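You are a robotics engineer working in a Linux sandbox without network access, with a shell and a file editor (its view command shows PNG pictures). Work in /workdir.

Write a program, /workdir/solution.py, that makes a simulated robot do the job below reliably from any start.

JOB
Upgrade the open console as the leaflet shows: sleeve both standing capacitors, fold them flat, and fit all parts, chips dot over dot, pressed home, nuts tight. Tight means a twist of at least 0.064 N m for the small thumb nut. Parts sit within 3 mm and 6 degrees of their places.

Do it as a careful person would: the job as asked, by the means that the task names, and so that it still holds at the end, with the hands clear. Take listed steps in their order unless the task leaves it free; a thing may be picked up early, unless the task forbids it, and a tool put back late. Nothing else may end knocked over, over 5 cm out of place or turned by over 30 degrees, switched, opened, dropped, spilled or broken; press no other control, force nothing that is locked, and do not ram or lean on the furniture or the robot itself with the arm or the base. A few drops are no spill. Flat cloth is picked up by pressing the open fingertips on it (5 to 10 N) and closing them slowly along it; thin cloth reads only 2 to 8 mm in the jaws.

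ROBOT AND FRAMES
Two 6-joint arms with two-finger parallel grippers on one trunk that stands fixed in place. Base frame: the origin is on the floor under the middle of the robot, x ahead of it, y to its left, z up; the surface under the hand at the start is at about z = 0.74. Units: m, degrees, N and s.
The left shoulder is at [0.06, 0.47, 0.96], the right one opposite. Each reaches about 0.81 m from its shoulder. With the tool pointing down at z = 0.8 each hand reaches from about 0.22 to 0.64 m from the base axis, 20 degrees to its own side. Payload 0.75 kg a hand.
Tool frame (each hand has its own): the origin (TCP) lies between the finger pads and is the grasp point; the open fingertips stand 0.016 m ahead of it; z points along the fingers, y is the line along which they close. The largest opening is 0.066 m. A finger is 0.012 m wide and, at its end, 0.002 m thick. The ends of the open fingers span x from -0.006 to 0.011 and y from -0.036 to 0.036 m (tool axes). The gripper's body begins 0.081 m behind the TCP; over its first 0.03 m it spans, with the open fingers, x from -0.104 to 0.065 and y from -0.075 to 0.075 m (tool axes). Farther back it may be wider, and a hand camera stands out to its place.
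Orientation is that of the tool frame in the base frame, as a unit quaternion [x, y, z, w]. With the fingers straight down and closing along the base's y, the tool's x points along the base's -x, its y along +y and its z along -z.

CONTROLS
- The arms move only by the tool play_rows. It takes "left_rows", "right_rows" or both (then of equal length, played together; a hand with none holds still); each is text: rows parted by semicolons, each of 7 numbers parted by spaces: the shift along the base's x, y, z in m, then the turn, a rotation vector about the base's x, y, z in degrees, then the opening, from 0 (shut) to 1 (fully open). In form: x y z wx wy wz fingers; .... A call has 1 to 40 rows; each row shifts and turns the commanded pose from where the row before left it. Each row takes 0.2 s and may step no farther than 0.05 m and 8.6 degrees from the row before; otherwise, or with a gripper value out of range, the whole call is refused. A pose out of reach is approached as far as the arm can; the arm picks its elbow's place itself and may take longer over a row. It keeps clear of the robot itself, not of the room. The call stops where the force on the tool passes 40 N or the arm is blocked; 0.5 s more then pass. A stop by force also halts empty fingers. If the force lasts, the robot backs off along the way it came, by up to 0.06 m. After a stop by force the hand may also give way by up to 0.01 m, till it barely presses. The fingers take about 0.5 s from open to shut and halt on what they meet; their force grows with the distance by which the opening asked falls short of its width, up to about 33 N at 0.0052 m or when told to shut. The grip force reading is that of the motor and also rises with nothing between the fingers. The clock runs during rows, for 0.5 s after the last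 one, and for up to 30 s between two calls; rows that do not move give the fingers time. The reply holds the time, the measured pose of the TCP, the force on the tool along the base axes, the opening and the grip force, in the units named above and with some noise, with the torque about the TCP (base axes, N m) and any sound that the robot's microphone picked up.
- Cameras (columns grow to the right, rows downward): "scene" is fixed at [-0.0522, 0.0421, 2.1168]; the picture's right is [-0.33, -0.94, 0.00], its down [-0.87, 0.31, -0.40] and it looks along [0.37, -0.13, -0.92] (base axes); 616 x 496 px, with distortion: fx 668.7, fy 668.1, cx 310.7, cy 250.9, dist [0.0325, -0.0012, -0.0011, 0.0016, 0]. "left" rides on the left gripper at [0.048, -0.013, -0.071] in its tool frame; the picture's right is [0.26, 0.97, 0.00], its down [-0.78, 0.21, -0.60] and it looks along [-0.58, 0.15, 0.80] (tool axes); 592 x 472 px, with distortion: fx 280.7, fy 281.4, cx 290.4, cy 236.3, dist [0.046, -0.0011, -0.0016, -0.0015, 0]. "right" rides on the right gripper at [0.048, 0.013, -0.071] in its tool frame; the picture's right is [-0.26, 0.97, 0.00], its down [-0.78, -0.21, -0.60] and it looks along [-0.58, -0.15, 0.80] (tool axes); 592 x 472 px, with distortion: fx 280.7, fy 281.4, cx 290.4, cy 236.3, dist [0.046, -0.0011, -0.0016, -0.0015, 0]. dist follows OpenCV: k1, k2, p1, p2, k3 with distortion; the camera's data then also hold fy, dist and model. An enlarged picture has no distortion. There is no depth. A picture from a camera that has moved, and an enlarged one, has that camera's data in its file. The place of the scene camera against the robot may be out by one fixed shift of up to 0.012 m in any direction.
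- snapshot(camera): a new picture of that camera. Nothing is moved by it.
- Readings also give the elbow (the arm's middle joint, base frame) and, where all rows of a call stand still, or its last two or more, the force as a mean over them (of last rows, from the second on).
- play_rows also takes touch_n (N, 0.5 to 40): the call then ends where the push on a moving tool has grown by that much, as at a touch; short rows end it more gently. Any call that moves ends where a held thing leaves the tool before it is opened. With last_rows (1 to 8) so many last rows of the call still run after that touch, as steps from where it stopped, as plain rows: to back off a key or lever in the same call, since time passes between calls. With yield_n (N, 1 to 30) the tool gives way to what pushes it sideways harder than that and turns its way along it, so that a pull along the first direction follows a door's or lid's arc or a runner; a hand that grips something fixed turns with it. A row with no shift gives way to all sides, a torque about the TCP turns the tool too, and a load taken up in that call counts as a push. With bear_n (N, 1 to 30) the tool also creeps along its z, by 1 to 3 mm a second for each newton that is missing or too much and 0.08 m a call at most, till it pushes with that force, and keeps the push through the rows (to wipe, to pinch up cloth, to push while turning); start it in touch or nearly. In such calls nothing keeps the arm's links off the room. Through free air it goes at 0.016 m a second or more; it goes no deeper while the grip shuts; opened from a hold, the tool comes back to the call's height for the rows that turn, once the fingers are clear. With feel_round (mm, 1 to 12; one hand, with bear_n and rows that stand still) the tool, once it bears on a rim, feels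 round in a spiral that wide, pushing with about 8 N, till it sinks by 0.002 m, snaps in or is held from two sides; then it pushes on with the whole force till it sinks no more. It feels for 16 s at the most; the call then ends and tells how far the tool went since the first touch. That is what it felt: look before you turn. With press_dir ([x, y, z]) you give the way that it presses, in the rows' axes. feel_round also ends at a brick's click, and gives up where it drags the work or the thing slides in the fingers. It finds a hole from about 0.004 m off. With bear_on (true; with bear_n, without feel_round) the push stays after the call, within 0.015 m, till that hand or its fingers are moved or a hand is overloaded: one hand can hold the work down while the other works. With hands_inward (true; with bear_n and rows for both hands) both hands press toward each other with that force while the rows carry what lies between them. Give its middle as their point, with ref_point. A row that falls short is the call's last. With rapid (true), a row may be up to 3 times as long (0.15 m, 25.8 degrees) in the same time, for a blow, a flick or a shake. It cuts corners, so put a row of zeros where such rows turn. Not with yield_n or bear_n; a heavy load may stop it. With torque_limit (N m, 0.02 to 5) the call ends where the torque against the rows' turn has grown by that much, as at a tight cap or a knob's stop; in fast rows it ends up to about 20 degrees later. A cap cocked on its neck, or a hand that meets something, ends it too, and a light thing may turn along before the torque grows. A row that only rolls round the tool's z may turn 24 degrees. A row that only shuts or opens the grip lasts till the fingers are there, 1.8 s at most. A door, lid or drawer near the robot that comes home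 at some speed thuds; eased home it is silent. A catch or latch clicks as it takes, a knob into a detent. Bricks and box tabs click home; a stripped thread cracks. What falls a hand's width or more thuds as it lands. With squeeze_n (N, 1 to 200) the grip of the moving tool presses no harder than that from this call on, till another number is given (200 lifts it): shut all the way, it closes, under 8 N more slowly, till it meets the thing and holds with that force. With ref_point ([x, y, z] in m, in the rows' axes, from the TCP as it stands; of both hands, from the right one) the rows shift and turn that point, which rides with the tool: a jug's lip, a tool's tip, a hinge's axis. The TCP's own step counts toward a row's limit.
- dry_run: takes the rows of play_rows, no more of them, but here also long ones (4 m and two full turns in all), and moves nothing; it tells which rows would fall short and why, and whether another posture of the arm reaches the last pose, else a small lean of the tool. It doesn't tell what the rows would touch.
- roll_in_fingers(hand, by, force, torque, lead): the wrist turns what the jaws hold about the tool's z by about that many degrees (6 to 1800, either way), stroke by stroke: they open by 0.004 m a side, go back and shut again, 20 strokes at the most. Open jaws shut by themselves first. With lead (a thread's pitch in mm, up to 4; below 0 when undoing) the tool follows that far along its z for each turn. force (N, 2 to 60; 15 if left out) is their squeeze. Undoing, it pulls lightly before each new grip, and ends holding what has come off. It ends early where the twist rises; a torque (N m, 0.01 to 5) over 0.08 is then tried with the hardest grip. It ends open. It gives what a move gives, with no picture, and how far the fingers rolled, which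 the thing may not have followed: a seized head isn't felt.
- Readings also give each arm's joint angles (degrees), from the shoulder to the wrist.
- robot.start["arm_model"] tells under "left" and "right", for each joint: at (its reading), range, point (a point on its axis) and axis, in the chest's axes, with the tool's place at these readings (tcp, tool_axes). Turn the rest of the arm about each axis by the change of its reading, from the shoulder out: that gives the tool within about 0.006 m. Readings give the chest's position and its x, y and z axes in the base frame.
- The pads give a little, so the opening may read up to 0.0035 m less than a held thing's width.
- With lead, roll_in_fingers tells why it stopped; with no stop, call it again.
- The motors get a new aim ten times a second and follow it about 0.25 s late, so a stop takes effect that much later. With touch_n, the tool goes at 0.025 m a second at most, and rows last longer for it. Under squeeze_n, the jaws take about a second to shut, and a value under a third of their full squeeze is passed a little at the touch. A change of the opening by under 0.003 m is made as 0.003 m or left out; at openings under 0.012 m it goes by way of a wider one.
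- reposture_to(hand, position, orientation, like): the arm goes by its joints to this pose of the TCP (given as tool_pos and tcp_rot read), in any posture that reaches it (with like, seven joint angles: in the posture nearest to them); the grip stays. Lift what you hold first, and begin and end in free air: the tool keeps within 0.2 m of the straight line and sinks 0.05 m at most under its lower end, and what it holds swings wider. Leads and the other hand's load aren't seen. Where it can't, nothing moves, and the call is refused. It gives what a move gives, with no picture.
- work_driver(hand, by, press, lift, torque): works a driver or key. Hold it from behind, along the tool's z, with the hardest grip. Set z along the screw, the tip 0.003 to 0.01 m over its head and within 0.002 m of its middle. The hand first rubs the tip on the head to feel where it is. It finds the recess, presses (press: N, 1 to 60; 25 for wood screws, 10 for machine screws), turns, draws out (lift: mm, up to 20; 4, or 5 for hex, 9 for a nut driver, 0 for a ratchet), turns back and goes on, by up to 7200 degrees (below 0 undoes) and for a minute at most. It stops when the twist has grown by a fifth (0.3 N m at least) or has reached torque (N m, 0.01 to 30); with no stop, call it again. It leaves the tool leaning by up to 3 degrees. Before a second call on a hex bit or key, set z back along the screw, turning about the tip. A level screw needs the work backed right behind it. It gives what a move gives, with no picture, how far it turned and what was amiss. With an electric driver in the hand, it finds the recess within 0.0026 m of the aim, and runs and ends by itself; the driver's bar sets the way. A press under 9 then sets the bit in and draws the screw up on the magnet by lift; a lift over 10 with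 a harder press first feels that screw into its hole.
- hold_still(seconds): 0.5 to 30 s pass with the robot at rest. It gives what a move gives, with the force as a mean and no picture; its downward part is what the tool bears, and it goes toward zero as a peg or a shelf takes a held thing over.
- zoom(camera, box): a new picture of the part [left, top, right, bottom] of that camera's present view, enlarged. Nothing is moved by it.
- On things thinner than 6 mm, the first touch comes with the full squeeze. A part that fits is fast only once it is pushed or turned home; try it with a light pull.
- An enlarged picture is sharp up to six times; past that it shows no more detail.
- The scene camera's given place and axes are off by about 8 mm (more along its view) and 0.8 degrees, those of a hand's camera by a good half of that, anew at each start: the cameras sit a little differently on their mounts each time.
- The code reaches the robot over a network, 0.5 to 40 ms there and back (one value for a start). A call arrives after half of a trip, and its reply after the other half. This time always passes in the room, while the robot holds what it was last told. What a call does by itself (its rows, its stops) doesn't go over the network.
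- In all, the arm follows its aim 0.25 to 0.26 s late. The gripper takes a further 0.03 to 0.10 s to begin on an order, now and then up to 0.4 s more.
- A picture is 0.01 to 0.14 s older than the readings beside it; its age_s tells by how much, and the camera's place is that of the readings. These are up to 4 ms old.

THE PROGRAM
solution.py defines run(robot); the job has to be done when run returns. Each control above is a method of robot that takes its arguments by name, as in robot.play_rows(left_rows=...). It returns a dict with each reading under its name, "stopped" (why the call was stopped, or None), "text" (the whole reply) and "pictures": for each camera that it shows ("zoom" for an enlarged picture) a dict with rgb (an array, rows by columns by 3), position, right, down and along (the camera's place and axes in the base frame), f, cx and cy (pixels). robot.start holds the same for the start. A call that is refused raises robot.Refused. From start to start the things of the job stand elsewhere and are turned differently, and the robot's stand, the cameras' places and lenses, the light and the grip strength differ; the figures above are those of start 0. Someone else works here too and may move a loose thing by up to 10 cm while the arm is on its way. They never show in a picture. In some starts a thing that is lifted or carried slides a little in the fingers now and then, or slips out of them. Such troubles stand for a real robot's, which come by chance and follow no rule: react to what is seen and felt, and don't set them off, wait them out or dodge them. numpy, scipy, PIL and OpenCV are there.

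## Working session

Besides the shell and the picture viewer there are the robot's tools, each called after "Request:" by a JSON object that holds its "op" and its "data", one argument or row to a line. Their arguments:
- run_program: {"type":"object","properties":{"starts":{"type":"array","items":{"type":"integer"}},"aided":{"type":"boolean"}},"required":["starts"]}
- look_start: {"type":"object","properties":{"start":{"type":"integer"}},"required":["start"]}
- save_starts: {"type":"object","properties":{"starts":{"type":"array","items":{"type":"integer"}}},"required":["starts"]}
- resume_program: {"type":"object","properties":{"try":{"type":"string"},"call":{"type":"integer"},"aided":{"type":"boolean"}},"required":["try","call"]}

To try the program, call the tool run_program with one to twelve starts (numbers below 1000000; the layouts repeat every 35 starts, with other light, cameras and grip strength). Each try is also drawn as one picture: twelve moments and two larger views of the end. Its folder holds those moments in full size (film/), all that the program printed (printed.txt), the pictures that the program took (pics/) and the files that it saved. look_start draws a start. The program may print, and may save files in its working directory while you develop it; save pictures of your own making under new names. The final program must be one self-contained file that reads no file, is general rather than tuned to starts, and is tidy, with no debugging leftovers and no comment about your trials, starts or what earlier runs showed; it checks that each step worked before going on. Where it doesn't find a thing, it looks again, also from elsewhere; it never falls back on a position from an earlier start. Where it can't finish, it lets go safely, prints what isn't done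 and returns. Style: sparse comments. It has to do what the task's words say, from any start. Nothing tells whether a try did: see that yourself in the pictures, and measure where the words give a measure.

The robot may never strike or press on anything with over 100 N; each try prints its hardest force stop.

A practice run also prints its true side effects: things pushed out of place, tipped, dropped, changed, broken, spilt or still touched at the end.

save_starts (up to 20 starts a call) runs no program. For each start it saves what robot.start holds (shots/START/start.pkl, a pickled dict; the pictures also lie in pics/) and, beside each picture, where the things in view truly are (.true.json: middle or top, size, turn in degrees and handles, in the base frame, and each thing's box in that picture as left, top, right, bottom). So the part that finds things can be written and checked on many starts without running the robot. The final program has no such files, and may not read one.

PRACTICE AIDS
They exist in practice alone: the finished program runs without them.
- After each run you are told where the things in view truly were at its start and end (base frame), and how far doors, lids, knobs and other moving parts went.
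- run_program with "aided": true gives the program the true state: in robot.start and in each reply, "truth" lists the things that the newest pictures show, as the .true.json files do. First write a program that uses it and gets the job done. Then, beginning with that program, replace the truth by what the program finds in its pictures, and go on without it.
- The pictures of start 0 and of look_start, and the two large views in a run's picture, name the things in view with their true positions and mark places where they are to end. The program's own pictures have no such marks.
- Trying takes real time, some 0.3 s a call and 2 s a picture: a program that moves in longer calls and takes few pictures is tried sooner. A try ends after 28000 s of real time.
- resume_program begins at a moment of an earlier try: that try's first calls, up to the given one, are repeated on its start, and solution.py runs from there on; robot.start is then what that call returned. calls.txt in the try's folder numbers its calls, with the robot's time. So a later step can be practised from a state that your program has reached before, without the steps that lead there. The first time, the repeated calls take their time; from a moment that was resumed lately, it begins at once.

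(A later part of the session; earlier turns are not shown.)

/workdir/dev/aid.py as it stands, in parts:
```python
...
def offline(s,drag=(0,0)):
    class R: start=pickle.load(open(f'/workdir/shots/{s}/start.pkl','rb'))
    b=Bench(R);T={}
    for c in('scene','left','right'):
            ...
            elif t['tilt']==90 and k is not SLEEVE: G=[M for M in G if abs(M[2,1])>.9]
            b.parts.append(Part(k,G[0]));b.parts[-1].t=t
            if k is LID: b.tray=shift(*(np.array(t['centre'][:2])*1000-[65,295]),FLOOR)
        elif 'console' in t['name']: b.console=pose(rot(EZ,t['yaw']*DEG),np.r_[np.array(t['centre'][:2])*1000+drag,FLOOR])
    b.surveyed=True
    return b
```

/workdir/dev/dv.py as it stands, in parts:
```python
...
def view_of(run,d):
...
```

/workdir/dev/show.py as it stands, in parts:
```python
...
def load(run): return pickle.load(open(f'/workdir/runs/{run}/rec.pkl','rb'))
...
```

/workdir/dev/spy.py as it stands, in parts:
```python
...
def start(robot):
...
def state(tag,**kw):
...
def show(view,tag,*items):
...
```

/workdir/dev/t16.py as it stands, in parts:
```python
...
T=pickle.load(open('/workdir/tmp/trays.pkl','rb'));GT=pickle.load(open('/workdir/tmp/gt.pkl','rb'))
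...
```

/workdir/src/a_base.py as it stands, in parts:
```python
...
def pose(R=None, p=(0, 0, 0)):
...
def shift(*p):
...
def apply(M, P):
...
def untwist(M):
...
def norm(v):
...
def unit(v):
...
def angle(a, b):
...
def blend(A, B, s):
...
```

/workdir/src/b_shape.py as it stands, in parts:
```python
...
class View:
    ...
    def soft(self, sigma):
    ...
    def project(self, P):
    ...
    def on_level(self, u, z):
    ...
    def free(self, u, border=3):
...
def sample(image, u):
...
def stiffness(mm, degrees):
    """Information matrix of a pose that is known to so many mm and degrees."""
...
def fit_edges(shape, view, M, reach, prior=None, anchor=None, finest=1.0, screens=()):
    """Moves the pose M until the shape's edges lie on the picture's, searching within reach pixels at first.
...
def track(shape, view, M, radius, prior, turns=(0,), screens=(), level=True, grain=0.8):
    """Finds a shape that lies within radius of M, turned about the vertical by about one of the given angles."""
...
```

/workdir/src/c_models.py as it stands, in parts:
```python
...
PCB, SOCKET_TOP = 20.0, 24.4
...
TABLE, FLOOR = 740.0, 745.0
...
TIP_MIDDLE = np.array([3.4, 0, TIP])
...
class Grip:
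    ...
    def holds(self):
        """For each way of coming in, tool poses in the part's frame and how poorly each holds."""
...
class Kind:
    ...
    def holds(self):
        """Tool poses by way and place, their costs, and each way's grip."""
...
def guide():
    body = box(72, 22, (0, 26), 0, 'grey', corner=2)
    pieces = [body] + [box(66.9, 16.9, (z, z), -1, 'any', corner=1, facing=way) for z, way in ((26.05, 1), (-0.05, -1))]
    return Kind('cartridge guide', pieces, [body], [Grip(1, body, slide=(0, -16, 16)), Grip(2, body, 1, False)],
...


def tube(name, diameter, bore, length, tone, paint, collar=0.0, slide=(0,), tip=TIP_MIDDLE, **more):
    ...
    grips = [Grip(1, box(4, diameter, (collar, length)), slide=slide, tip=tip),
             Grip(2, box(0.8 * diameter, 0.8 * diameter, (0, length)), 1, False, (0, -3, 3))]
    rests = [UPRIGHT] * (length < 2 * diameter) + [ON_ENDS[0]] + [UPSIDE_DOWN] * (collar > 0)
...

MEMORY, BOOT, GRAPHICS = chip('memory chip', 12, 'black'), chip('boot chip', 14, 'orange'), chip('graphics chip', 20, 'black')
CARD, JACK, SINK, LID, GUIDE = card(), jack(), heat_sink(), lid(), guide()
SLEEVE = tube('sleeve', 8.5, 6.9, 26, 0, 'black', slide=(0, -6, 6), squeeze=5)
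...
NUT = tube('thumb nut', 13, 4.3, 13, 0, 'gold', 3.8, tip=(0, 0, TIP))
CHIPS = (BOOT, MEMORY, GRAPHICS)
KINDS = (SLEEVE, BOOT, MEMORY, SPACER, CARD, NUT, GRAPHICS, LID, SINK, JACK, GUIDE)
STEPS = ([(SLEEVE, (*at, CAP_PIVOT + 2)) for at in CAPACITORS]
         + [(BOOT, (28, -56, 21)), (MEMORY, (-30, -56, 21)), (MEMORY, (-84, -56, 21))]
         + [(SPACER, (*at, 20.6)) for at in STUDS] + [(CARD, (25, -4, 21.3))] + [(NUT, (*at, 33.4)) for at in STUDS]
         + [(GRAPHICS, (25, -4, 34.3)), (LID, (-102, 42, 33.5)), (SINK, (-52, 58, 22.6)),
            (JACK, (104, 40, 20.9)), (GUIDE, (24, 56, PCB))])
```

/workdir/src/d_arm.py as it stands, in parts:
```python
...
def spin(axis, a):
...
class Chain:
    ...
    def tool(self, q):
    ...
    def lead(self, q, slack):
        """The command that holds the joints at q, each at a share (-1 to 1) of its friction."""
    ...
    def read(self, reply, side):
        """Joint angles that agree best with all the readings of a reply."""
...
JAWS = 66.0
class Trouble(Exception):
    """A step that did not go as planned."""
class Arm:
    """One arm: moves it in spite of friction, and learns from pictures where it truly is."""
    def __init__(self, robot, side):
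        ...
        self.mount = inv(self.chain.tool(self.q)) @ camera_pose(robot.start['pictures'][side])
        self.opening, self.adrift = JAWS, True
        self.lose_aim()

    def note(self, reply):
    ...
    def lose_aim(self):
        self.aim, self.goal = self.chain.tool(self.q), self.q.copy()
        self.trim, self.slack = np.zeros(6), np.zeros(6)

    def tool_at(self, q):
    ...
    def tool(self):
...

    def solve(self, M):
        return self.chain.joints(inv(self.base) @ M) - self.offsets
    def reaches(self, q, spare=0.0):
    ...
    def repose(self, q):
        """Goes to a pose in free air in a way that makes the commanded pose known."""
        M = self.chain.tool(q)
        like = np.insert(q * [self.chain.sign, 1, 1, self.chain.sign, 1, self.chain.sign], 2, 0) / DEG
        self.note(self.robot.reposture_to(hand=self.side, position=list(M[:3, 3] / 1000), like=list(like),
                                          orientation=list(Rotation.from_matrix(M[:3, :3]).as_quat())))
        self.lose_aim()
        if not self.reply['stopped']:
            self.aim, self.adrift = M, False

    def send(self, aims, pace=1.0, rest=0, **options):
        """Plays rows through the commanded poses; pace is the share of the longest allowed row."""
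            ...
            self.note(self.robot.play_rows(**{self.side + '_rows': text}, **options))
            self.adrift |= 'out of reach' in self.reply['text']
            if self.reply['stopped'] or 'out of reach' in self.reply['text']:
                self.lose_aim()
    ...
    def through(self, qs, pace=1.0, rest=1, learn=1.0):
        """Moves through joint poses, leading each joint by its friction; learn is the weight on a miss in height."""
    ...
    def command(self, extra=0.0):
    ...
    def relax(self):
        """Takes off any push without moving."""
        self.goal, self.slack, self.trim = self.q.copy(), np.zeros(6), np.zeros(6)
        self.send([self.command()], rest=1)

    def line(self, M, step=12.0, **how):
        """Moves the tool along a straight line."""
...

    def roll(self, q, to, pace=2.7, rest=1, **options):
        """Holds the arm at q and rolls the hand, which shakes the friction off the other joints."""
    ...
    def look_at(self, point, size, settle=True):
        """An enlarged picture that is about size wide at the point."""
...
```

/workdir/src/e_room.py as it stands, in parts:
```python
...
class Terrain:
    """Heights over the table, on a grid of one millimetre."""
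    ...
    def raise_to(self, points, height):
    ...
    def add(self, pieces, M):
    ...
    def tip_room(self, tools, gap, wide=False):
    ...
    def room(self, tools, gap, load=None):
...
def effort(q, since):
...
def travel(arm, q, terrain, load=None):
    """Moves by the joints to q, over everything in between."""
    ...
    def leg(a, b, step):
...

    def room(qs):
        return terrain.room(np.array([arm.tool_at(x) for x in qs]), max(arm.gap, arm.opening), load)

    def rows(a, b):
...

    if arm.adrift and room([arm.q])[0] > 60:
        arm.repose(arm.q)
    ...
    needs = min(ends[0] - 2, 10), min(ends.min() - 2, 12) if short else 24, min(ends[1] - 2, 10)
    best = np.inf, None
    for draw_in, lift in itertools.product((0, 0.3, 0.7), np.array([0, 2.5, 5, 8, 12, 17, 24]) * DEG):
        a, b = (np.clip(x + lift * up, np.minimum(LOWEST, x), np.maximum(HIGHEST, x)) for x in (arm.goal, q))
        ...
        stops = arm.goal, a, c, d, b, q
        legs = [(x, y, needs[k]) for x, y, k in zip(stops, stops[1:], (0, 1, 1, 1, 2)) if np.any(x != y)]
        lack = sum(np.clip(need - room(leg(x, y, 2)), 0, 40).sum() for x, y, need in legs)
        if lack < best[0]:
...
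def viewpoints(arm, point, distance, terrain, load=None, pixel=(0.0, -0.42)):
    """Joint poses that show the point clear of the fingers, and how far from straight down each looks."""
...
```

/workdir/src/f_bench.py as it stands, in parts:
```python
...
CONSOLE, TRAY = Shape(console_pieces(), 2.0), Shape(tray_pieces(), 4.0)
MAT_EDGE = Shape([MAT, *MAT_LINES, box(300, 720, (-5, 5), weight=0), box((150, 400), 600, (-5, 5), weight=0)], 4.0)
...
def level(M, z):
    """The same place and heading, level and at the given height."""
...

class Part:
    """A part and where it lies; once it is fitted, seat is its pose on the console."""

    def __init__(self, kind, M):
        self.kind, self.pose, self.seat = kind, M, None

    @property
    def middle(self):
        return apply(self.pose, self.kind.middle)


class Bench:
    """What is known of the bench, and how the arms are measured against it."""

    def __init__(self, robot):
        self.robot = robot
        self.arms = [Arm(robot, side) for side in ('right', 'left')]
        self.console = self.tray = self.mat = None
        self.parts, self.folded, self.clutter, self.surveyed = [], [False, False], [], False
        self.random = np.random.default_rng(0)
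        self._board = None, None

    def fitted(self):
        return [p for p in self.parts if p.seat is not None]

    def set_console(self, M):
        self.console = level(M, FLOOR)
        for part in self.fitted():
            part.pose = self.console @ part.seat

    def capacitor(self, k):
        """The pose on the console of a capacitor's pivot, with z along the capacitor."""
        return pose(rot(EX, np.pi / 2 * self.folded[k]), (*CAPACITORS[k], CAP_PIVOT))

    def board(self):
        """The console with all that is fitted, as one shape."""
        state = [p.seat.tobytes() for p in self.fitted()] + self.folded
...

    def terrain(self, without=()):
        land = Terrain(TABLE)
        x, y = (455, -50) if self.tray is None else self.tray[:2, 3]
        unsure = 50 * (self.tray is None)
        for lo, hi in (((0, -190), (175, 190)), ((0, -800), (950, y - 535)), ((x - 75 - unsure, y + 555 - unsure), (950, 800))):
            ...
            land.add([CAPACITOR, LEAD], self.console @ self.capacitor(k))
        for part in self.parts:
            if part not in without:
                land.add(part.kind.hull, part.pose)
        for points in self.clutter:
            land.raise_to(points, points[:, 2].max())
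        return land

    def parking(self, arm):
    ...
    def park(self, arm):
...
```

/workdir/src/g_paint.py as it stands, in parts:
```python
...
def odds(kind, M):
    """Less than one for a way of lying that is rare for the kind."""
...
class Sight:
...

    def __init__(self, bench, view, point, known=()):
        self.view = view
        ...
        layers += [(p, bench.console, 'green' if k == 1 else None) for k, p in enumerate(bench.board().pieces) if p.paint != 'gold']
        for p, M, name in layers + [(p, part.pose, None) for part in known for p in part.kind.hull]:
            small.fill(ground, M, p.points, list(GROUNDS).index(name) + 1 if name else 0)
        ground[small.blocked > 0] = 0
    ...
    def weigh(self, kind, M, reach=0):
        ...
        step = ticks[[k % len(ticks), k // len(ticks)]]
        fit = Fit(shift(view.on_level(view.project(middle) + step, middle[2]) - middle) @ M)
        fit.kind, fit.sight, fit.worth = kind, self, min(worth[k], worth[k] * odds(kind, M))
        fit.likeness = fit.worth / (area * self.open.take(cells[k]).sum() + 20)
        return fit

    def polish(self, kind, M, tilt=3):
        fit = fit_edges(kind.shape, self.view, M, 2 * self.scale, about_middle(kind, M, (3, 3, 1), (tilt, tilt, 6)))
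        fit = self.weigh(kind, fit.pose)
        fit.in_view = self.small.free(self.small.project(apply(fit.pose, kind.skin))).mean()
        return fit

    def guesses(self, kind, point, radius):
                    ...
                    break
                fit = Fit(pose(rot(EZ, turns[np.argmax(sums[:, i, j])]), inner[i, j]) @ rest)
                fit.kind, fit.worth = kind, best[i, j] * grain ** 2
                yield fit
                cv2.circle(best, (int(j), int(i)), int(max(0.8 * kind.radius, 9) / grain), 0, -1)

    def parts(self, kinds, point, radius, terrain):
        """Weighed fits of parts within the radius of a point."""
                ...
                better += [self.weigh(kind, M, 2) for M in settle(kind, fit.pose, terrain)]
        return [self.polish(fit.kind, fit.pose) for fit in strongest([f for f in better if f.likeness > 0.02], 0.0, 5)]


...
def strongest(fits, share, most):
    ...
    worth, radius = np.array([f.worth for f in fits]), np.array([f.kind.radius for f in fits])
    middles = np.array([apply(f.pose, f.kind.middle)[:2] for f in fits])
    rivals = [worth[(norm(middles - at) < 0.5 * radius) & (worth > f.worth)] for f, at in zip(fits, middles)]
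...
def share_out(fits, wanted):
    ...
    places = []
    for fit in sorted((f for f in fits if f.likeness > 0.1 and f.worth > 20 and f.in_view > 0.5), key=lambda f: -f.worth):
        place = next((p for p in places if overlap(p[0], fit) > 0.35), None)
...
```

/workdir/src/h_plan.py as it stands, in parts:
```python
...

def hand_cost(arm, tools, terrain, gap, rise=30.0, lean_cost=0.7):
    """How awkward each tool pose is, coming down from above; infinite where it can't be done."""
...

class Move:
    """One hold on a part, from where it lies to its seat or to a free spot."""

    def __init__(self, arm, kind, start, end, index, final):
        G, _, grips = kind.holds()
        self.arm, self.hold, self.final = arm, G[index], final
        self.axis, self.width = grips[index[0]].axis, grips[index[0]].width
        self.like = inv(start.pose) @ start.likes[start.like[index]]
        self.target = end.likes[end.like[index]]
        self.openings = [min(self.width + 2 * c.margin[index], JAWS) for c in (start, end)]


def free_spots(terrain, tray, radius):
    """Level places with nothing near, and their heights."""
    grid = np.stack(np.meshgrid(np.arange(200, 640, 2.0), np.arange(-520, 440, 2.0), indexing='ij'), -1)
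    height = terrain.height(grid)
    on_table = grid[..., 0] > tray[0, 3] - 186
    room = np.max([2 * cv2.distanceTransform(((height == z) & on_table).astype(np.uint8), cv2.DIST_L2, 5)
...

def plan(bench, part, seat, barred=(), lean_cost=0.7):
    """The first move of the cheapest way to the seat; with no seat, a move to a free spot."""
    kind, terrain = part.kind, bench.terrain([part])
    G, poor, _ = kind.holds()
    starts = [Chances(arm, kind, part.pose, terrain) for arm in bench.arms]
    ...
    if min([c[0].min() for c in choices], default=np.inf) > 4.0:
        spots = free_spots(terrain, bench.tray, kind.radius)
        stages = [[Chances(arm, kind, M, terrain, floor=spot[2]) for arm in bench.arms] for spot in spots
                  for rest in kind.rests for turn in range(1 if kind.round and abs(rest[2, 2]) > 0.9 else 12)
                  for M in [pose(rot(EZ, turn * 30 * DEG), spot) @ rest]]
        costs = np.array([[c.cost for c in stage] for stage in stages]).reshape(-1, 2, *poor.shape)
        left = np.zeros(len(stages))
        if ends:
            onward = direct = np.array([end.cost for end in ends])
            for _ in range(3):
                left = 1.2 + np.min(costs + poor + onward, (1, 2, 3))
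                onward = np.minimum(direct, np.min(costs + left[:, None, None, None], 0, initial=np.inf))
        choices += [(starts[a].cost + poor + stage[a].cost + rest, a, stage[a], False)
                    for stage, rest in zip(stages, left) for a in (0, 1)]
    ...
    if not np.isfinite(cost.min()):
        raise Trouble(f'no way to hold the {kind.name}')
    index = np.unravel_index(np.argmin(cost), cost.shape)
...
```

```bash
cd /workdir; python3 - <<'E'
import re,glob,numpy as np
for p in sorted(glob.glob('runs/01[01]*/log.txt')):
    out=[];name=None
    for l in open(p):
        m=re.search(r'\] plan (\w+ \w+)',l)
        if m: name=m.group(1)[:7];first=True
        m=re.search(r'\] held ([\d.]+) [\d.]+ \[(.*)\]',l)
        if m and first:
            x=np.array(m.group(2).split(),float);first=False
            if float(m.group(1))<.6 or np.abs(x[:3]).max()>1.8 or np.abs(x[3:]).max()>4: out.append(f'{name} {m.group(1)} {x.round(1)}')
    if out: print(p[5:17],out)
E
cd dev; cat > t25.py <<'E'
from aid import *
for s,drags in ((2,[(0,0),(-25,0),(-38,0),(-33,-18),(-33,18)]),(3,[(0,0),(-38,0),(-33,-18),(-33,18)]),(1,[(0,0),(-25,0),(0,-25)]),(6,[(0,0)]),(18,[(0,0),(-25,0)]),(8,[(0,0)])):
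  for d in drags:
    b=offline(s,d);b.parts=[];out=[]
    for k,at in STEPS:
        land=b.terrain();M=b.console@shift(at);c=min((Chances(a,k,M,land,True,lean_cost=2 if k is NUT else .7).cost+k.holds()[1]).min() for a in b.arms)
        out.append(f'{k.name[:2]}{c:.1f}');p=Part(k,M);p.seat=shift(at)
        if k is SLEEVE: b.folded[len(out)-1]=True
        else: b.parts.append(p)
    print(s,d,*out)
E
OMP_NUM_THREADS=1 python3 t25.py
```

```text
010_start113 ['thumb n 0.38 [ 0.3 -0.  -1.2 -0.3  2.7  0. ]']
010_start223 ['thumb n 0.42 [ 0.7  0.2  0.2 -0.3  0.3 -0.1]']
010_start83/ ['memory  0.81 [-3.2  0.1 -1.8  0.  -0.7  0.1]']
011_start113 ['thumb n 0.48 [-0.   0.2 -0.4 -0.5  1.9 -0.2]']
011_start114 ['spacer  0.78 [-2.   0.  -2.4  0.1  0.4 -0.1]', 'spacer  0.77 [-3.5  0.1 -0.3  0.1 -0.  -0. ]', 'thumb n 0.52 [ 0.   0.2 -0.6 -0.3 -0.  -0.1]']
011_start210 ['spacer  0.43 [-0.  -0.2 -1.2  0.6  2.7  0.2]', 'thumb n 0.36 [ 0.9 -0.1 -1.4 -0.1  3.4  0.1]']
011_start216 ['thumb n 0.39 [ 1.3 -0.8 -1.2 -0.9  0.6  1.3]']
2 (0, 0) sl0.4 sl0.5 bo0.4 me0.6 me0.6 sp0.6 sp0.4 up0.4 th0.8 th0.3 gr0.6 mo0.5 heinf ja0.2 ca0.8
2 (-25, 0) sl0.3 sl0.4 bo0.3 me0.5 me0.4 sp0.5 sp0.3 up0.3 th0.6 th0.3 gr0.5 mo0.4 he1.1 ja0.1 ca0.5
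2 (-38, 0) sl0.3 sl0.4 bo0.3 me0.4 me0.4 sp0.5 sp0.3 up0.2 th0.5 th0.3 gr0.4 mo0.3 he0.9 ja0.1 ca0.4
2 (-33, -18) sl0.4 sl0.4 bo0.3 me0.4 me0.5 sp0.4 sp0.3 up0.2 th0.5 th0.3 gr0.4 mo0.5 he0.8 ja0.1 ca0.3
2 (-33, 18) sl0.3 sl0.4 bo0.3 me0.5 me0.4 sp0.5 sp0.3 up0.3 th0.6 th0.3 gr0.5 mo0.3 he0.7 ja0.1 ca0.5
3 (0, 0) sl0.6 sl0.4 bo0.3 me0.4 me0.6 sp0.4 sp0.3 up0.2 th0.5 th0.3 gr0.4 mo1.2 he0.7 ja0.1 ca0.5
3 (-38, 0) sl0.4 sl0.3 bo0.3 me0.4 me0.5 sp0.4 sp0.3 up0.2 th0.3 th0.3 gr0.4 mo0.7 he0.5 ja0.1 ca0.2
3 (-33, -18) sl0.3 sl0.3 bo0.3 me0.4 me0.4 sp0.3 sp0.3 up0.2 th0.3 th0.3 gr0.4 mo0.6 he0.4 ja0.1 ca0.2
3 (-33, 18) sl0.4 sl0.3 bo0.3 me0.4 me0.6 sp0.4 sp0.3 up0.2 th0.4 th0.3 gr0.4 mo0.6 he0.6 ja0.1 ca0.3
1 (0, 0) sl0.3 sl0.4 bo0.3 me0.4 me0.4 sp0.4 sp0.3 up0.2 th0.5 th0.3 gr0.4 mo0.3 he0.8 ja0.1 ca0.3
1 (-25, 0) sl0.2 sl0.3 bo0.3 me0.4 me0.4 sp0.4 sp0.3 up0.2 th0.4 th0.3 gr0.4 mo0.2 he0.6 ja0.1 ca0.2
1 (0, -25) sl0.3 sl0.3 bo0.3 me0.4 me0.5 sp0.4 sp0.3 up0.2 th0.4 th0.3 gr0.4 mo0.4 he0.5 ja0.1 ca0.2
6 (0, 0) sl0.3 sl0.3 bo0.3 me0.4 me0.4 sp0.3 sp0.3 up0.2 th0.3 th0.3 gr0.4 mo0.7 he0.4 ja0.1 ca0.2
18 (0, 0) sl0.2 sl0.2 bo1.0 me0.9 me0.6 sp0.4 sp0.4 up0.4 th0.4 th0.3 gr0.7 mo0.1 he0.1 ja0.1 ca0.2
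18 (-25, 0) sl0.2 sl0.2 bo0.8 me0.7 me0.5 sp0.4 sp0.4 up0.3 th0.3 th0.3 gr0.6 mo0.1 he0.1 ja0.1 ca0.1
8 (0, 0) sl0.2 sl0.3 bo0.3 me0.4 me0.4 sp0.3 sp0.3 up0.2 th0.3 th0.3 gr0.4 mo0.1 he0.4 ja0.1 ca0.1
```

```bash
cd /workdir; python3 - <<'E'
import re,glob,collections
L=collections.defaultdict(list);R=collections.defaultdict(list)
for p in sorted(glob.glob('runs/01[01]*/log.txt')):
    for l in open(p):
        m=re.search(r'\] left ([a-z ]+) ([-\d.]+)',l)
        if m: L[m.group(1)].append(round(float(m.group(2)),1))
        m=re.search(r'\] RESULT ([a-z ]+) ([-\d.]+) \[(.*?)\]',l)
        if m: x=list(map(float,m.group(3).split()));R[m.group(1)].append(f'{m.group(2)}/{(x[0]**2+x[1]**2)**.5:.1f}/{x[2]:.1f}')
for k in L: print(k,L[k],*R[k])
E
grep -h -A200 "left thumb nut" runs/011_start114/log.txt | grep -v "console\|again\|back" | cut -c1-110 | head -42; python3 mont.py tmp/m.png 4 0.6 runs/011_start114/dbg/*open.jpg >/dev/null
```

```text
spacer [-1.8, -1.4, -0.5, -0.0, -0.8, -0.4, -1.7, 0.8, -3.6, -0.9, -1.3, -0.4] 0.89/0.7/0.0 0.84/0.8/0.3 0.74/0.0/0.2 0.75/0.6/0.7 0.88/0.7/-0.1 0.81/0.7/0.2 0.8/0.8/0.1 0.83/0.4/0.2 0.83/0.6/0.3 0.86/0.7/0.2 0.83/0.7/-0.2 0.86/0.5/-0.1
upgrade card [0.5, 0.9, 0.6, 1.1, 1.6, 6.3] 0.87/0.0/-0.1 0.82/0.0/-0.1 0.87/0.1/0.0 0.85/0.2/0.1 0.8/0.1/-0.0 0.3/0.6/-1.2
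thumb nut [3.5, 3.4, 4.9, 4.0, 2.8, 5.2] 0.65/0.5/3.4 0.6/1.0/2.2 0.63/4.5/1.6 0.75/0.9/-1.5 0.69/0.6/-0.5 0.33/2.0/-2.3
sleeve [2.1, 1.9, 3.3, 2.6, 1.2, 0.2, 0.2, 1.1] 0.85/1.0/2.1 0.82/0.8/2.5 0.94/1.2/1.9 0.78/0.5/2.5 0.88/1.1/0.9 0.84/0.7/0.5 0.83/1.0/0.1 0.93/1.0/0.2
heat sink [15.6, -1.5, -0.6] 0.25/2.9/3.9 0.12/3.6/0.3 0.56/0.6/-0.3 0.61/1.8/-1.9 0.66/0.3/0.5 0.68/0.4/-0.3
cartridge guide [4.7, -0.3, 0.3] 0.23/3.1/1.1 0.4/3.8/0.9 0.26/1.4/1.0 0.42/5.3/1.4 0.95/0.6/0.3 0.89/0.4/0.3
memory chip [1.1, 1.2, 2.6, -0.2, 0.8, 0.9, 0.4] 0.76/1.8/1.2 0.55/1.4/1.8 0.82/0.9/-0.0 0.73/0.3/0.6 0.77/0.8/-0.1 0.55/1.4/1.9 0.83/0.2/-0.7 0.75/0.6/0.4 0.7/0.2/-0.3 0.7/0.9/1.4
boot chip [2.1, 0.8] 0.7/2.1/0.8 0.68/0.6/-0.2 0.77/0.9/-2.2
[271 346s] left thumb nut 4.01
[272 347s] bear [ 0.76 -0.22  9.83] [49.13 55.67 49.31 -4.43 65.09  6.9 ] 0.07
[273 349s] turn 0 [ 0.64 -0.14  9.46] tz -0.07 e5 0.31 13.3 []
[278 356s] nut 0.6 3.68
[280 359s] shut [-0.96  0.86  5.04] 14.0
[281 362s] turn 1 [-2.27 -0.11  4.87] tz -0.06 e5 0.73 13.3 []
[286 370s] shut [-0.32  0.1   4.58] 13.7
[287 374s] turn 2 [-1.34  1.76  4.4 ] tz -0.04 e5 0.47 13.3 []
[292 382s] shut [-0.43 -0.23  5.88] 13.7
[293 386s] turn 3 [-0.14  1.68  4.96] tz 0.01 e5 0.37 13.3 []
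[299 395s] shut [-0.75  0.61  5.18] 13.7
[300 399s] turn 4 [-1.2   1.17  3.97] tz -0.01 e5 0.6 13.3 []
[305 407s] shut [-0.7   0.25  4.7 ] 13.7
[306 411s] turn 5 [-1.5   1.18  4.67] tz -0.04 e5 0.39 13.3 []
[311 418s] nut 0.61 0.56
[315 423s] shut [-1.36  0.48  0.89] 13.7
[316 426s] turn 6 [-4.74 -0.75  1.16] tz -0.08 e5 0.45 13.3 []
[321 433s] nut 0.61 0.05
[325 438s] shut hard [-1.12  0.65  1.12] 13.3
[328 441s] step -140 -0.04 e5 0.58 13.7 []
[331 444s] step -130 -0.06 e5 0.35 13.7 []
[334 446s] step -120 -0.05 e5 0.3 13.7 []
[337 449s] step -110 -0.1 e5 0.69 13.7 []
[340 452s] step -100 -0.1 e5 0.62 13.7 []
[343 455s] step -90 -0.07 e5 0.77 13.7 []
[346 458s] step -80 -0.01 e5 0.56 13.7 []
[349 460s] step -70 -0.07 e5 0.69 13.3 []
[352 463s] step -60 -0.03 e5 0.46 13.3 []
[355 466s] step -50 -0.05 e5 0.29 13.3 []
[358 469s] step -40 -0.07 e5 0.36 13.0 []
[361 471s] step -30 -0.1 e5 0.71 13.0 []
[364 474s] step -20 -0.25 e5 1.48 13.0 []
[367 477s] step -10 -0.23 e5 1.2 13.3 []
[370 480s] step 0 -0.12 e5 0.9 13.3 []
[373 482s] step 10 -0.07 e5 0.5 13.0 []
[376 485s] step 20 -0.11 e5 0.98 12.6 []
[379 488s] step 30 -0.28 e5 1.44 13.0 []
[382 491s] step 40 -0.26 e5 1.38 13.7 []
[385 494s] step 50 -0.14 e5 0.76 13.7 []
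[390 500s] nut 0.68 2.02
[392 502s] shut hard [-1.39 -0.63  5.16] 12.6
[393 505s] stop stopped in row 6 (right hand): the held thing left the tool; the commanded pose is now the mea
```

View /workdir/tmp/m.png

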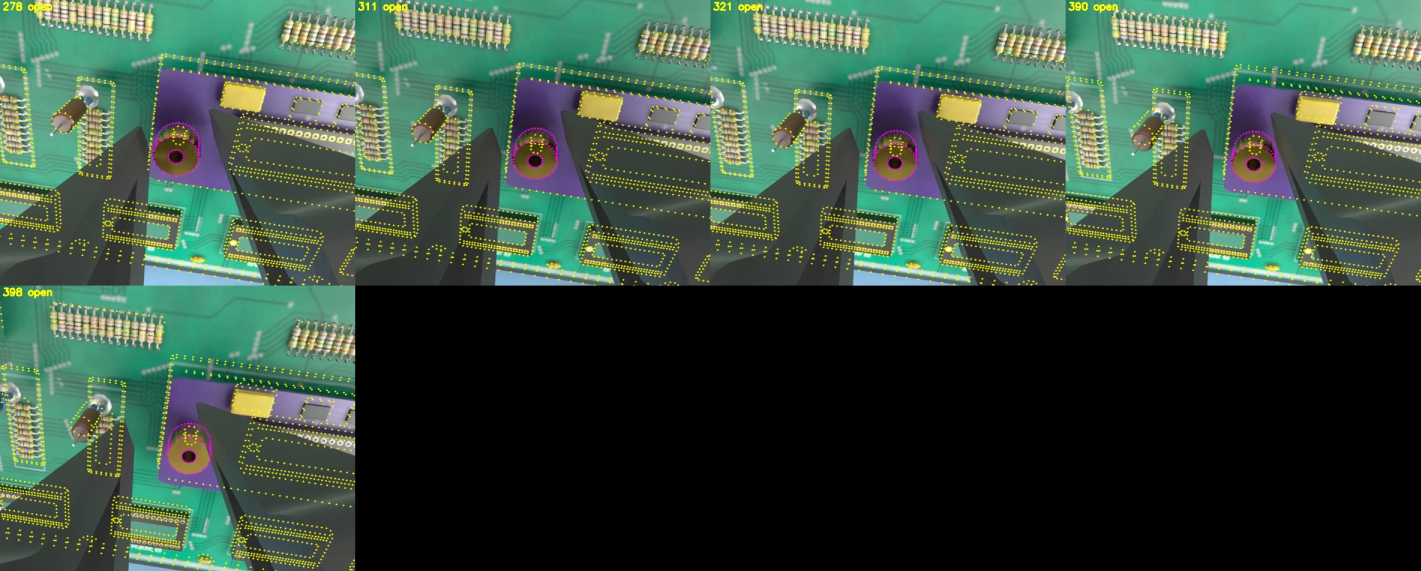

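```bash
cd /workdir; mkdir -p old; cp -r src old/src_1900; python3 - <<'E'
def edit(path,*pairs):
    s=open(path).read()
    for a,b in pairs:
        assert s.count(a)>=1,(path,a)
        s=s.replace(a,b)
    open(path,'w').write(s)
edit('src/c_models.py',
("pieces = [body] + [box(66.9, 16.9, (z, z), -1, 'any', corner=1, facing=way) for z, way in ((26.05, 1), (-0.05, -1))]",
 "pieces = [body, box(66.9, 16.9, (26.05, 26.05), -1, 'any', corner=1), box(57.5, 10.5, (-0.05, -0.05), -1, 'any', facing=-1)]"),
("1, False, (0, -3, 3))]","1, False, (0, -2.5, 2.5, -5, 5))]"))
edit('src/d_arm.py',
("        self.opening, self.adrift = JAWS, True\n","        self.opening, self.adrift, self.load = JAWS, True, None\n"),
("""        self.aim, self.goal = self.chain.tool(self.q), self.q.copy()
        self.trim, self.slack = np.zeros(6), np.zeros(6)
""","""        self.goal, self.trim, self.slack = self.q.copy(), np.zeros(6), np.zeros(6)
        self.aim, self.adrift = self.command(), True
"""),
("self.opening, self.adrift, self.load = JAWS, True, None","self.opening, self.load = JAWS, None"),
("""        M = self.chain.tool(q)
        like""","""        M = self.chain.tool(self.chain.lead(q, 0))
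        like"""),
("""        self.note(self.robot.reposture_to(hand=self.side, position=list(M[:3, 3] / 1000), like=list(like),
                                          orientation=list(Rotation.from_matrix(M[:3, :3]).as_quat())))
""","""        try:
            self.note(self.robot.reposture_to(hand=self.side, position=list(M[:3, 3] / 1000), like=list(like),
                                              orientation=list(Rotation.from_matrix(M[:3, :3]).as_quat())))
        except self.robot.Refused:
            return
"""),
("            self.adrift |= 'out of reach' in self.reply['text']\n",""),
("self.goal, self.slack, self.trim = self.q.copy(), np.zeros(6), np.zeros(6)\n        self.send([self.command()], rest=1)","self.goal, self.slack = self.q.copy(), np.zeros(6)\n        self.send([self.command()], rest=1)"),
("    def roll(self, q,","""    def rise(self, height):
        goal = shift(0, 0, height) @ self.tool
        if self.reaches(self.solve(goal), -3 * DEG):
            self.line(goal, learn=None)
        else:
            self.through([self.q + np.array([0, -1, 0, 0, 1, 0]) * height / 480], learn=None)

    def roll(self, q,"""),
("    def solve(self, M):","""    @property
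    def tips(self):
        return apply(self.tool, TIP_MIDDLE)

    def solve(self, M):"""))
edit('src/e_room.py',
("""    def room(qs):
        return terrain.room(np.array([arm.tool_at(x) for x in qs]), max(arm.gap, arm.opening), load)
""","""    def room(qs, land=terrain):
        return land.room(np.array([arm.tool_at(x) for x in qs]), max(arm.gap, arm.opening), load)
"""),
("    if arm.adrift and room([arm.q])[0] > 60:","    if arm.adrift and room([arm.q])[0] > 22:"),
("""    best = np.inf, None
    for draw_in""","""    lands = terrain, terrain if short else Terrain(np.maximum(terrain.fine, FLOOR + 16)), terrain
    best = np.inf, None
    for draw_in"""),
("legs = [(x, y, needs[k]) for","legs = [(x, y, k) for"),
("np.clip(need - room(leg(x, y, 2)), 0, 40).sum() for x, y, need in legs)","np.clip(needs[k] - room(leg(x, y, 2), lands[k]), 0, 40).sum() for x, y, k in legs)"))
s=open('src/f_bench.py').read()
a=s.index("class Part:");b=s.index("    def capacitor(")
s=s[:a]+'''class Part:
    """A part and where it lies; once it is fitted, seat is its pose on the console."""

    def __init__(self, kind, M, worth=0.0, likeness=0.0):
        self.kind, self.pose, self.worth, self.likeness = kind, M, worth, likeness
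        self.seat, self.dotted, self.studied = None, False, 0

    @property
    def middle(self):
        return apply(self.pose, self.kind.middle)

    @property
    def top(self):
        return apply(self.pose, self.kind.outer)[:, 2].max()


class Bench:
    """What is known of the bench, and how the arms are measured against it."""

    def __init__(self, robot):
        self.robot = robot
        self.arms = [Arm(robot, side) for side in ('right', 'left')]
        self.console = self.tray = self.mat = None
        self.fitted, self.loose, self.clutter, self.folded, self.surveyed = [], [], [], [False, False], False
        self.random = np.random.default_rng(0)
        self._board = None, None

    def set_console(self, M, near=None):
        """Takes the console as level; a point on it that is given stays where M has it."""
        self.console = level(M, FLOOR)
        if near is not None:
            self.console = shift(apply(M, near) - apply(self.console, near)) @ self.console
        for part in self.fitted:
            part.pose = self.console @ part.seat

'''+s[b:]
s=s.replace("self.fitted()","self.fitted")
s=s.replace("    def terrain(self, without=()):\n","    def terrain(self, without=(), bare=False):\n")
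s=s.replace("x, y = (455, -50) if self.tray is None else self.tray[:2, 3]\n        unsure = 50 * (self.tray is None)","x, y = (455, -50) if self.mat is None else self.mat[:2, 3]\n        unsure = 50 * (self.mat is None)")
s=s.replace("""        for part in self.parts:
            if part not in without:
                land.add(part.kind.hull, part.pose)
        for points in self.clutter:
            land.raise_to(points, points[:, 2].max())
""","""        for part in self.fitted + ([] if bare else self.loose + self.clutter):
            if part not in without:
                land.add(part.kind.hull, part.pose)
""")
open('src/f_bench.py','w').write(s)
edit('src/g_paint.py',
("def __init__(self, bench, view, point, known=()):","def __init__(self, bench, view, point):"),
("        for p, M, name in layers + [(p, part.pose, None) for part in known for p in part.kind.hull]:\n","        for p, M, name in layers:\n"),
("""        fit = Fit(shift(view.on_level(view.project(middle) + step, middle[2]) - middle) @ M)
        fit.kind, fit.sight, fit.worth = kind, self, min(worth[k], worth[k] * odds(kind, M))
        fit.likeness = fit.worth / (area * self.open.take(cells[k]).sum() + 20)
        return fit
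""","""        worth = min(worth[k], worth[k] * odds(kind, M))
        return Part(kind, shift(view.on_level(view.project(middle) + step, middle[2]) - middle) @ M, worth,
                    worth / (area * self.open.take(cells[k]).sum() + 20))

    def judge(self, kind, M):
        \"\"\"Weighs a pose that is already exact; a chip also has to show its dot.\"\"\"
        part = self.weigh(kind, M)
        dot = dot_shows(self.view, kind, M)
        if dot is False:
            part.worth, part.likeness = 0.6 * part.worth, 0.6 * part.likeness
        part.dotted = bool(dot)
        return part
"""),
("""        fit = self.weigh(kind, fit.pose)
        fit.in_view = self.small.free(self.small.project(apply(fit.pose, kind.skin))).mean()
        return fit
""","""        return self.judge(kind, fit.pose)
"""),
("""                fit = Fit(pose(rot(EZ, turns[np.argmax(sums[:, i, j])]), inner[i, j]) @ rest)
                fit.kind, fit.worth = kind, best[i, j] * grain ** 2
                yield fit
""","""                yield Part(kind, pose(rot(EZ, turns[np.argmax(sums[:, i, j])]), inner[i, j]) @ rest, best[i, j] * grain ** 2)
"""),
("""        return [self.polish(fit.kind, fit.pose) for fit in strongest([f for f in better if f.likeness > 0.02], 0.0, 5)]
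""","""        fits = [self.polish(fit.kind, fit.pose) for fit in strongest([f for f in better if f.likeness > 0.02], 0.0, 5)]
        return [f for f in fits if f.likeness > 0.1 and f.worth > 30 and in_view(self.view, f) > 0.5]


def in_view(view, part):
    return view.free(view.project(apply(part.pose, part.kind.skin))).mean()


def dot_shows(view, kind, M):
    \"\"\"Whether a chip's dot is where M has it; None where the view can't tell.\"\"\"
    if kind not in CHIPS:
        return None
    middle = next(p.middle for p in kind.shape.pieces if p.paint == 'dot')
    ring = spin(2, np.arange(12) * 30 * DEG) @ EX
    u = view.project(apply(M, middle + np.array([0.8 * ring, 3.3 * ring])))
    if not view.free(u[0]).all() or angle(view.camera[:3, 3] - M[:3, 3], M[:3, 2]) > 62 * DEG:
        return None
    inside, outside = sample(view.soft(0.7), u)[..., 2] + 10
    return bool(np.sort(inside)[2] > 1.2 * np.median(outside))
"""),
("for fit in sorted((f for f in fits if f.likeness > 0.1 and f.worth > 20 and f.in_view > 0.5), key=lambda f: -f.worth):","for fit in sorted(fits, key=lambda f: -f.worth):"),
("middles = np.array([apply(f.pose, f.kind.middle)[:2] for f in fits])","middles = np.array([f.middle[:2] for f in fits])"))
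edit('src/h_plan.py',
(open('src/h_plan.py').read().split("class Move:")[1].split("def free_spots")[0],'''
    """One hold on a part, from where it lies to its seat or to a free spot."""

    def __init__(self, arm, kind, start, end, index, final):
        G, _, grips = kind.holds()
        self.arm, self.hold, self.final = arm, G[index], final
        self.axis, self.width = grips[index[0]].axis, grips[index[0]].width
        self.like = inv(start.pose) @ start.likes[start.like[index]]
        self.target = end.likes[end.like[index]]
        self.openings = [min(self.width + 2 * c.margin[index], JAWS) for c in (start, end)]


'''),
('''def plan(bench, part, seat, barred=(), lean_cost=0.7):
    """The first move of the cheapest way to the seat; with no seat, a move to a free spot."""
    kind, terrain = part.kind, bench.terrain([part])
''','''def resting_places(bench, kind, terrain, headings=12):
    return [(pose(rot(EZ, turn * 2 * np.pi / headings), spot) @ rest, spot[2]) for spot in free_spots(terrain, bench.mat, kind.radius)
            for rest in kind.rests for turn in range(1 if kind.round and abs(rest[2, 2]) > 0.9 else headings)]


def place_for_load(bench, arm):
    """A pose on a free spot at which the part can be let go as it is held."""
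    kind, terrain = arm.load.kind, bench.terrain()
    targets = np.array([M @ like for M, _ in resting_places(bench, kind, terrain, 24) for like in kind.likes]).reshape(-1, 4, 4)
    tools = targets @ inv(arm.held)
    cost = hand_cost(arm, tools, terrain, arm.gap + 8) + norm(tools[:, :3, 3] - arm.tips) / 500 - 0.3 * targets[:, 2, 2]
    near = np.argsort(cost)[:300]
    cost = cost[near] + np.maximum(-terrain.tip_room(tools[near], arm.gap + 8), 0)
    if not np.isfinite(cost.min(initial=np.inf)):
        raise Trouble(f'no place for the {kind.name}')
    return targets[near[np.argmin(cost)]]


def plan(bench, part, seat, barred=()):
    """The first move of the cheapest way to the seat; with no seat, to a free spot, and chips face up."""
    kind, terrain = part.kind, bench.terrain([part])
    lean_cost = 2.0 if kind is NUT else 0.7
'''),
('''        spots = free_spots(terrain, bench.tray, kind.radius)
        stages = [[Chances(arm, kind, M, terrain, floor=spot[2]) for arm in bench.arms] for spot in spots
                  for rest in kind.rests for turn in range(1 if kind.round and abs(rest[2, 2]) > 0.9 else 12)
                  for M in [pose(rot(EZ, turn * 30 * DEG), spot) @ rest]]
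        costs = np.array([[c.cost for c in stage] for stage in stages]).reshape(-1, 2, *poor.shape)
        left = np.zeros(len(stages))
        if ends:
            onward = direct = np.array([end.cost for end in ends])
            for _ in range(3):
                left = 1.2 + np.min(costs + poor + onward, (1, 2, 3))
                onward = np.minimum(direct, np.min(costs + left[:, None, None, None], 0, initial=np.inf))
''','''        places = resting_places(bench, kind, bench.terrain() if seat is None and kind not in CHIPS else terrain)
        stages = [[Chances(arm, kind, M, terrain, floor=floor) for arm in bench.arms] for M, floor in places]
        costs = np.array([[c.cost for c in stage] for stage in stages]).reshape(-1, 2, *poor.shape)
        direct = np.array([end.cost for end in ends]) if ends else np.inf
        left = np.array([0 if seat is None and (kind not in (*CHIPS, CARD) or M[2, 2] > 0.9) else np.inf for M, _ in places])
        for _ in range(3):
            onward = np.minimum(direct, np.min(costs + left[:, None, None, None], 0, initial=np.inf))
            left = np.minimum(left, 1.2 + np.min(costs + poor + onward, (1, 2, 3)))
'''),
("def free_spots(terrain, tray, radius):","def free_spots(terrain, mat, radius):"),("tray[0, 3] - 186","mat[0, 3] - 186"),
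("        raise Trouble(f'no way to hold the {kind.name}')","        raise NoHold(f'no way to hold the {kind.name}')"),
("def hand_cost(arm,",'''class NoHold(Trouble):
    """The fingers have no room at a part."""


def hand_cost(arm,'''))
E
cat > src/g_sight.py <<'E'
from g_paint import *


# ---------------------------------------------------------------- looking for parts

class Eyes(Bench):
    """Keeps clues to where parts lie, and shares the missing kinds out among them."""

    def __init__(self, robot):
        super().__init__(robot)
        self.clues, self.phantoms = [], []

    def clear_for(self, arm):
        for other in self.arms:
            if other is not arm and effort(other.q, self.parking(other)) > 12 * DEG:
                self.park(other)

    def look_down(self, point, distance, size, arms=None, whim=0.0):
        """A picture of a point from as nearly overhead as can be; whim is how far off that it may be by chance."""
        land, best = self.terrain(), (np.inf, None, None)
        wish = unit(np.r_[np.tan(whim) * unit(self.random.normal(size=2)), -1])
        for farther in (0, 40, 90):
            for arm in arms or self.arms:
                q, rays = viewpoints(arm, point, distance + farther, land)
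                cost = angle(rays, wish) + 0.1 * effort(q, arm.goal) + 0.1 * (effort(arm.q, self.parking(arm)) < 12 * DEG)
                if len(q) and cost.min() < best[0]:
                    best = cost.min(), arm, q[np.argmin(cost)]
            if best[0] < 50 * DEG:
                break
        _, arm, q = best
        if arm is None:
            return None
        self.clear_for(arm)
        arm.opening = JAWS
        travel(arm, q, land)
        return arm.look_at(point, size)

    def find_tray(self):
        """Finds the tray and the mat under it, from a picture of each end."""
        guess, views = shift(*(self.console[:2, 3] - [20, 0]), FLOOR), []
        for attempt in range(3):
            for arm, side in zip(self.arms, (-1, 1)):
                view = self.look_down(apply(guess, [0, 220 * side, 0]), 380, 480, [arm], 0.2 * attempt)
                views += [view] * (view is not None)
            starts = [shift(x, y, 0) @ guess for x in (-40, 0, 40) for y in (-40, 0, 40)]
            score, self.tray = best_in_views(TRAY, views[-2:], starts)
            if score > 0.4:
                self.mat = best_in_views(MAT_EDGE, views[-2:], [self.tray])[1]
                spy.log('tray', score, untwist(self.tray), untwist(inv(self.tray) @ self.mat))  #dev
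                return
        raise Trouble('the tray was not found')

    def wanted(self):
        kinds = [kind for kind, _ in STEPS]
        for part in self.fitted + [arm.load for arm in self.arms if arm.load]:
            kinds.remove(part.kind)
        return kinds

    def on_console(self, point):
        return bool(np.all(np.abs(apply(inv(self.console), point)[:2]) < [131, 86]))

    def ground(self, point):
        return np.r_[point[:2], FLOOR + PCB * self.on_console(point)]

    def sort_clues(self):
        self.loose = share_out(self.clues, self.wanted())
        self.clutter = [c for c in self.clues if c.likeness > 0.5 and all(overlap(c, p) < 0.2 for p in self.loose)]

    def forget(self, part):
        self.clues = [c for c in self.clues if overlap(c, part) < 0.2]
        self.sort_clues()

    def take_in(self, view, point, radius, studied=0):
        kinds = [kind for kind in KINDS if kind in self.wanted()]
        found = Sight(self, view, point).parts(kinds, point, radius, self.terrain(bare=True))
        for clue in found:
            clue.studied = studied
            doubtful = self.on_console(clue.middle) or any(overlap(clue, p) > 0.5 for p in self.phantoms)
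            if clue.likeness > 0.4 or not doubtful:
                self.clues.append(clue)
        self.sort_clues()
        spy.show(view, 'look', *[(p.kind.sketch, p.pose) for p in self.loose if p in found]); spy.state('look', point=point, radius=radius, tray=self.tray, mat=self.mat, console=self.console, seen=view.n)  #dev

    def scan(self, points, distance, radius, whim=0.0, until=None):
        """Looks round each point in turn, till there is a fair clue to the given kind."""
        for point in points:
            point = self.ground(point)
            view = self.look_down(point, distance, 2 * radius + 80, whim=whim)
            if view is not None:
                before = list(self.loose)
                self.take_in(view, point, radius)
                if any(p.kind is until and p.likeness > 0.35 and p not in before for p in self.loose):
                    return True
        return False

    def grid(self, xs, ys):
        return [apply(self.mat, [x, y, 0]) for row, y in enumerate(ys) for x in xs[::1 - 2 * (row % 2)]]

    def survey(self):
        self.find_tray()
        views = [(point, self.look_down(point, 300, 245, [self.arms[int(point[1] > -10)]]))
                 for point in self.grid((-130, 0, 130), (375, 250, 125, 0, -125, -250, -375))]
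        self.surveyed = True
        while views:
            point, view = views.pop()
            if view is not None:
                self.take_in(view, point, 80)
        spy.log('survey', *[f'\n    {p.kind.name} {p.middle} up {p.pose[2, 2]:.2f} worth {p.worth:.0f} like {p.likeness:.2f} {p.dotted}' for p in self.loose + self.clutter])  #dev

    def study(self, part):
        """Replaces the clues at a part's place by what a close picture shows."""
        point, radius = self.ground(part.middle), 24
        view = self.look_down(point, 170, 120, whim=0.25 * min(part.studied, 1))
        if view is None:
            part.studied += 1
            return
        self.clues = [c for c in self.clues if c is not part and (norm((c.middle - point)[:2]) > radius - 4 or in_view(view, c) < 0.8)]
        self.take_in(view, point, radius, part.studied + 1)
        spy.log('study', part.kind.name, point, *[f'{p.kind.name} {p.middle} up {p.pose[2, 2]:.2f} worth {p.worth:.0f} like {p.likeness:.2f} {p.dotted};' for p in self.loose if norm(p.middle - point) < 40])  #dev

    def look_round(self, kind, point):
        """Looks for a part that has been moved or dropped near a point."""
        spy.log('look round', kind.name, point)  #dev
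        if not self.scan([point], 330, 110, until=kind):
            self.scan([point + [x, y, 0] for x, y in ((-60, -60), (60, -60), (60, 60), (-60, 60))], 260, 70, 0.15, kind)

    def search(self, kind, attempt):
        """Looks over the whole bench again, in another way at each attempt."""
        spy.log('search', kind.name, attempt)  #dev
        strips = self.grid((-168,), np.arange(-210, 211, 70)) + self.grid((168,), np.arange(210, -211, -70))
        board = [apply(self.console, [x, y, 0]) for x, y in ((-85, -42), (0, -42), (85, -42), (85, 42), (0, 42), (-85, 42))]
        ways = [(self.grid((-150, -30, 90, 170), np.arange(-420, 421, 120)), 250, 70), (strips, 180, 42), (board, 200, 52),
                (self.grid((-140, 0, 140), np.arange(520, -521, -130)), 300, 80)]
        if kind in (SLEEVE, MEMORY, GRAPHICS, SINK):
            ways[:2] = ways[1::-1]
        self.scan(*ways[attempt % len(ways)], 0.1 + 0.05 * attempt, kind)

    def see_console(self, view, screens=(), near=None):
        """Measures the console in a picture; tells whether that went well."""
        board = self.board()
        fit = track(board, view, self.console, 5, stiffness(4, 1), screens=screens, grain=0.5)
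        if fit.score < 0.58:
            wide = track(board, view, self.console, 22, stiffness(10, 2), (-4, -2, 0, 2, 4), screens)
            fit = wide if wide.score > fit.score + 0.05 else fit
        spy.log('console', fit.score, fit.seen, untwist(inv(self.console) @ fit.pose) / [1, 1, 1, DEG, DEG, DEG])  #dev
        if fit.score > 0.48:
            self.set_console(fit.pose, near)
        return fit if fit.score > 0.48 else None

    def check_console(self):
        for attempt in range(3):
            view = self.look_down(apply(self.console, [0, 0, PCB]), 260, 260, whim=0.2 * attempt)
            if view is not None:
                rough = track(self.board(), view, self.console, 45, stiffness(20, 3), range(-12, 13, 3))
                if rough.score > 0.45:
                    self.set_console(rough.pose)
                    return self.see_console(view)


def best_in_views(shape, views, starts):
    """The level pose of a large shape that suits all the views best, and its score."""
    prior, best = stiffness((20, 20, 1), (0.3, 0.3, 1)), (0.0, starts[0])
    for view in views:
        M = max((track(shape, view, M, 25, prior, grain=1.6) for M in starts), key=lambda f: f.score).pose
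        fits = [fit_edges(shape, other, M, 10, prior) for other in views]
        best = max(best, (np.mean([f.score for f in fits]), blend(fits[0].pose, fits[-1].pose, 0.5)), key=lambda b: b[0])
    return best[0], level(best[1], FLOOR)
E
cat > dev/t26.py <<'E'
from t16 import *
for s in (113,114,216,210,188,192,151,152,84,86,50,39):
    run=f'011_start{s}';vs=views(run);st=[v for v in vs if v.get('tag')=='survey'][0];cams=[v for v in vs if 'cam' in v]
    V=[view_of(run,cams[i-1]) for i,v in enumerate(cams) if v['n'] in(st['views'][0],st['views'][9])];t=time.time()
    g=shift(*(st['console'][:2,3]-[20,0]),FLOOR);sc,M=best_in_views(TRAY,V,[shift(x,y,0)@g for x in(-40,0,40) for y in(-40,0,40)]);s2,m=best_in_views(MAT_EDGE,V,[M])
    print(s,round(sc,2),untwist(inv(T[run])@M)[[0,1,5]]/[1,1,DEG],round(s2,2),untwist(inv(M)@m)[[0,1,5]]/[1,1,DEG],round(time.time()-t,1))
E
sed -i 's/b.parts.append(Part(k,G\[0\]));b.parts\[-1\].t=t/b.loose.append(Part(k,G[0]));b.loose[-1].t=t/; s/    b.surveyed=True/    b.surveyed=True;b.mat=b.tray/; s/b=Bench(R)/b=Eyes(R)/' dev/aid.py; sed -i 's/b.parts=\[\]/b.loose=[]/' dev/t16.py; cd dev; OMP_NUM_THREADS=1 python3 t26.py
```

```text
113 0.59 [-0.07  0.01  0.01] 0.0 [0. 0. 0.] 1.8
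114 0.59 [-0.1   0.06 -0.02] 0.0 [0. 0. 0.] 1.8
216 0.62 [-0.05  0.07  0.  ] 0.31 [-2.14  0.51  0.07] 1.8
210 0.61 [ 0.15  0.11 -0.01] 0.39 [-1.24 -0.27  0.04] 1.8
188 0.63 [ 0.01  0.06 -0.03] 0.0 [0. 0. 0.] 1.8
192 0.62 [-0.05  0.06  0.01] 0.34 [-2.44  0.05  0.01] 1.5
151 0.61 [ 0.34  0.13 -0.1 ] 0.0 [0. 0. 0.] 1.8
152 0.61 [0.07 0.07 0.01] 0.33 [-1.59 -0.89  0.05] 1.5
84 0.63 [ 0.21  0.18 -0.03] 0.75 [-1.61 -0.13  0.  ] 1.9
86 0.62 [-0.08 -0.09 -0.01] 0.0 [0. 0. 0.] 1.9
50 0.63 [-0.04  0.05  0.01] 0.33 [-2.09  0.1  -0.04] 1.8
39 0.68 [-0.02  0.08  0.05] 0.34 [-2.23 -0.43  0.01] 1.9
```

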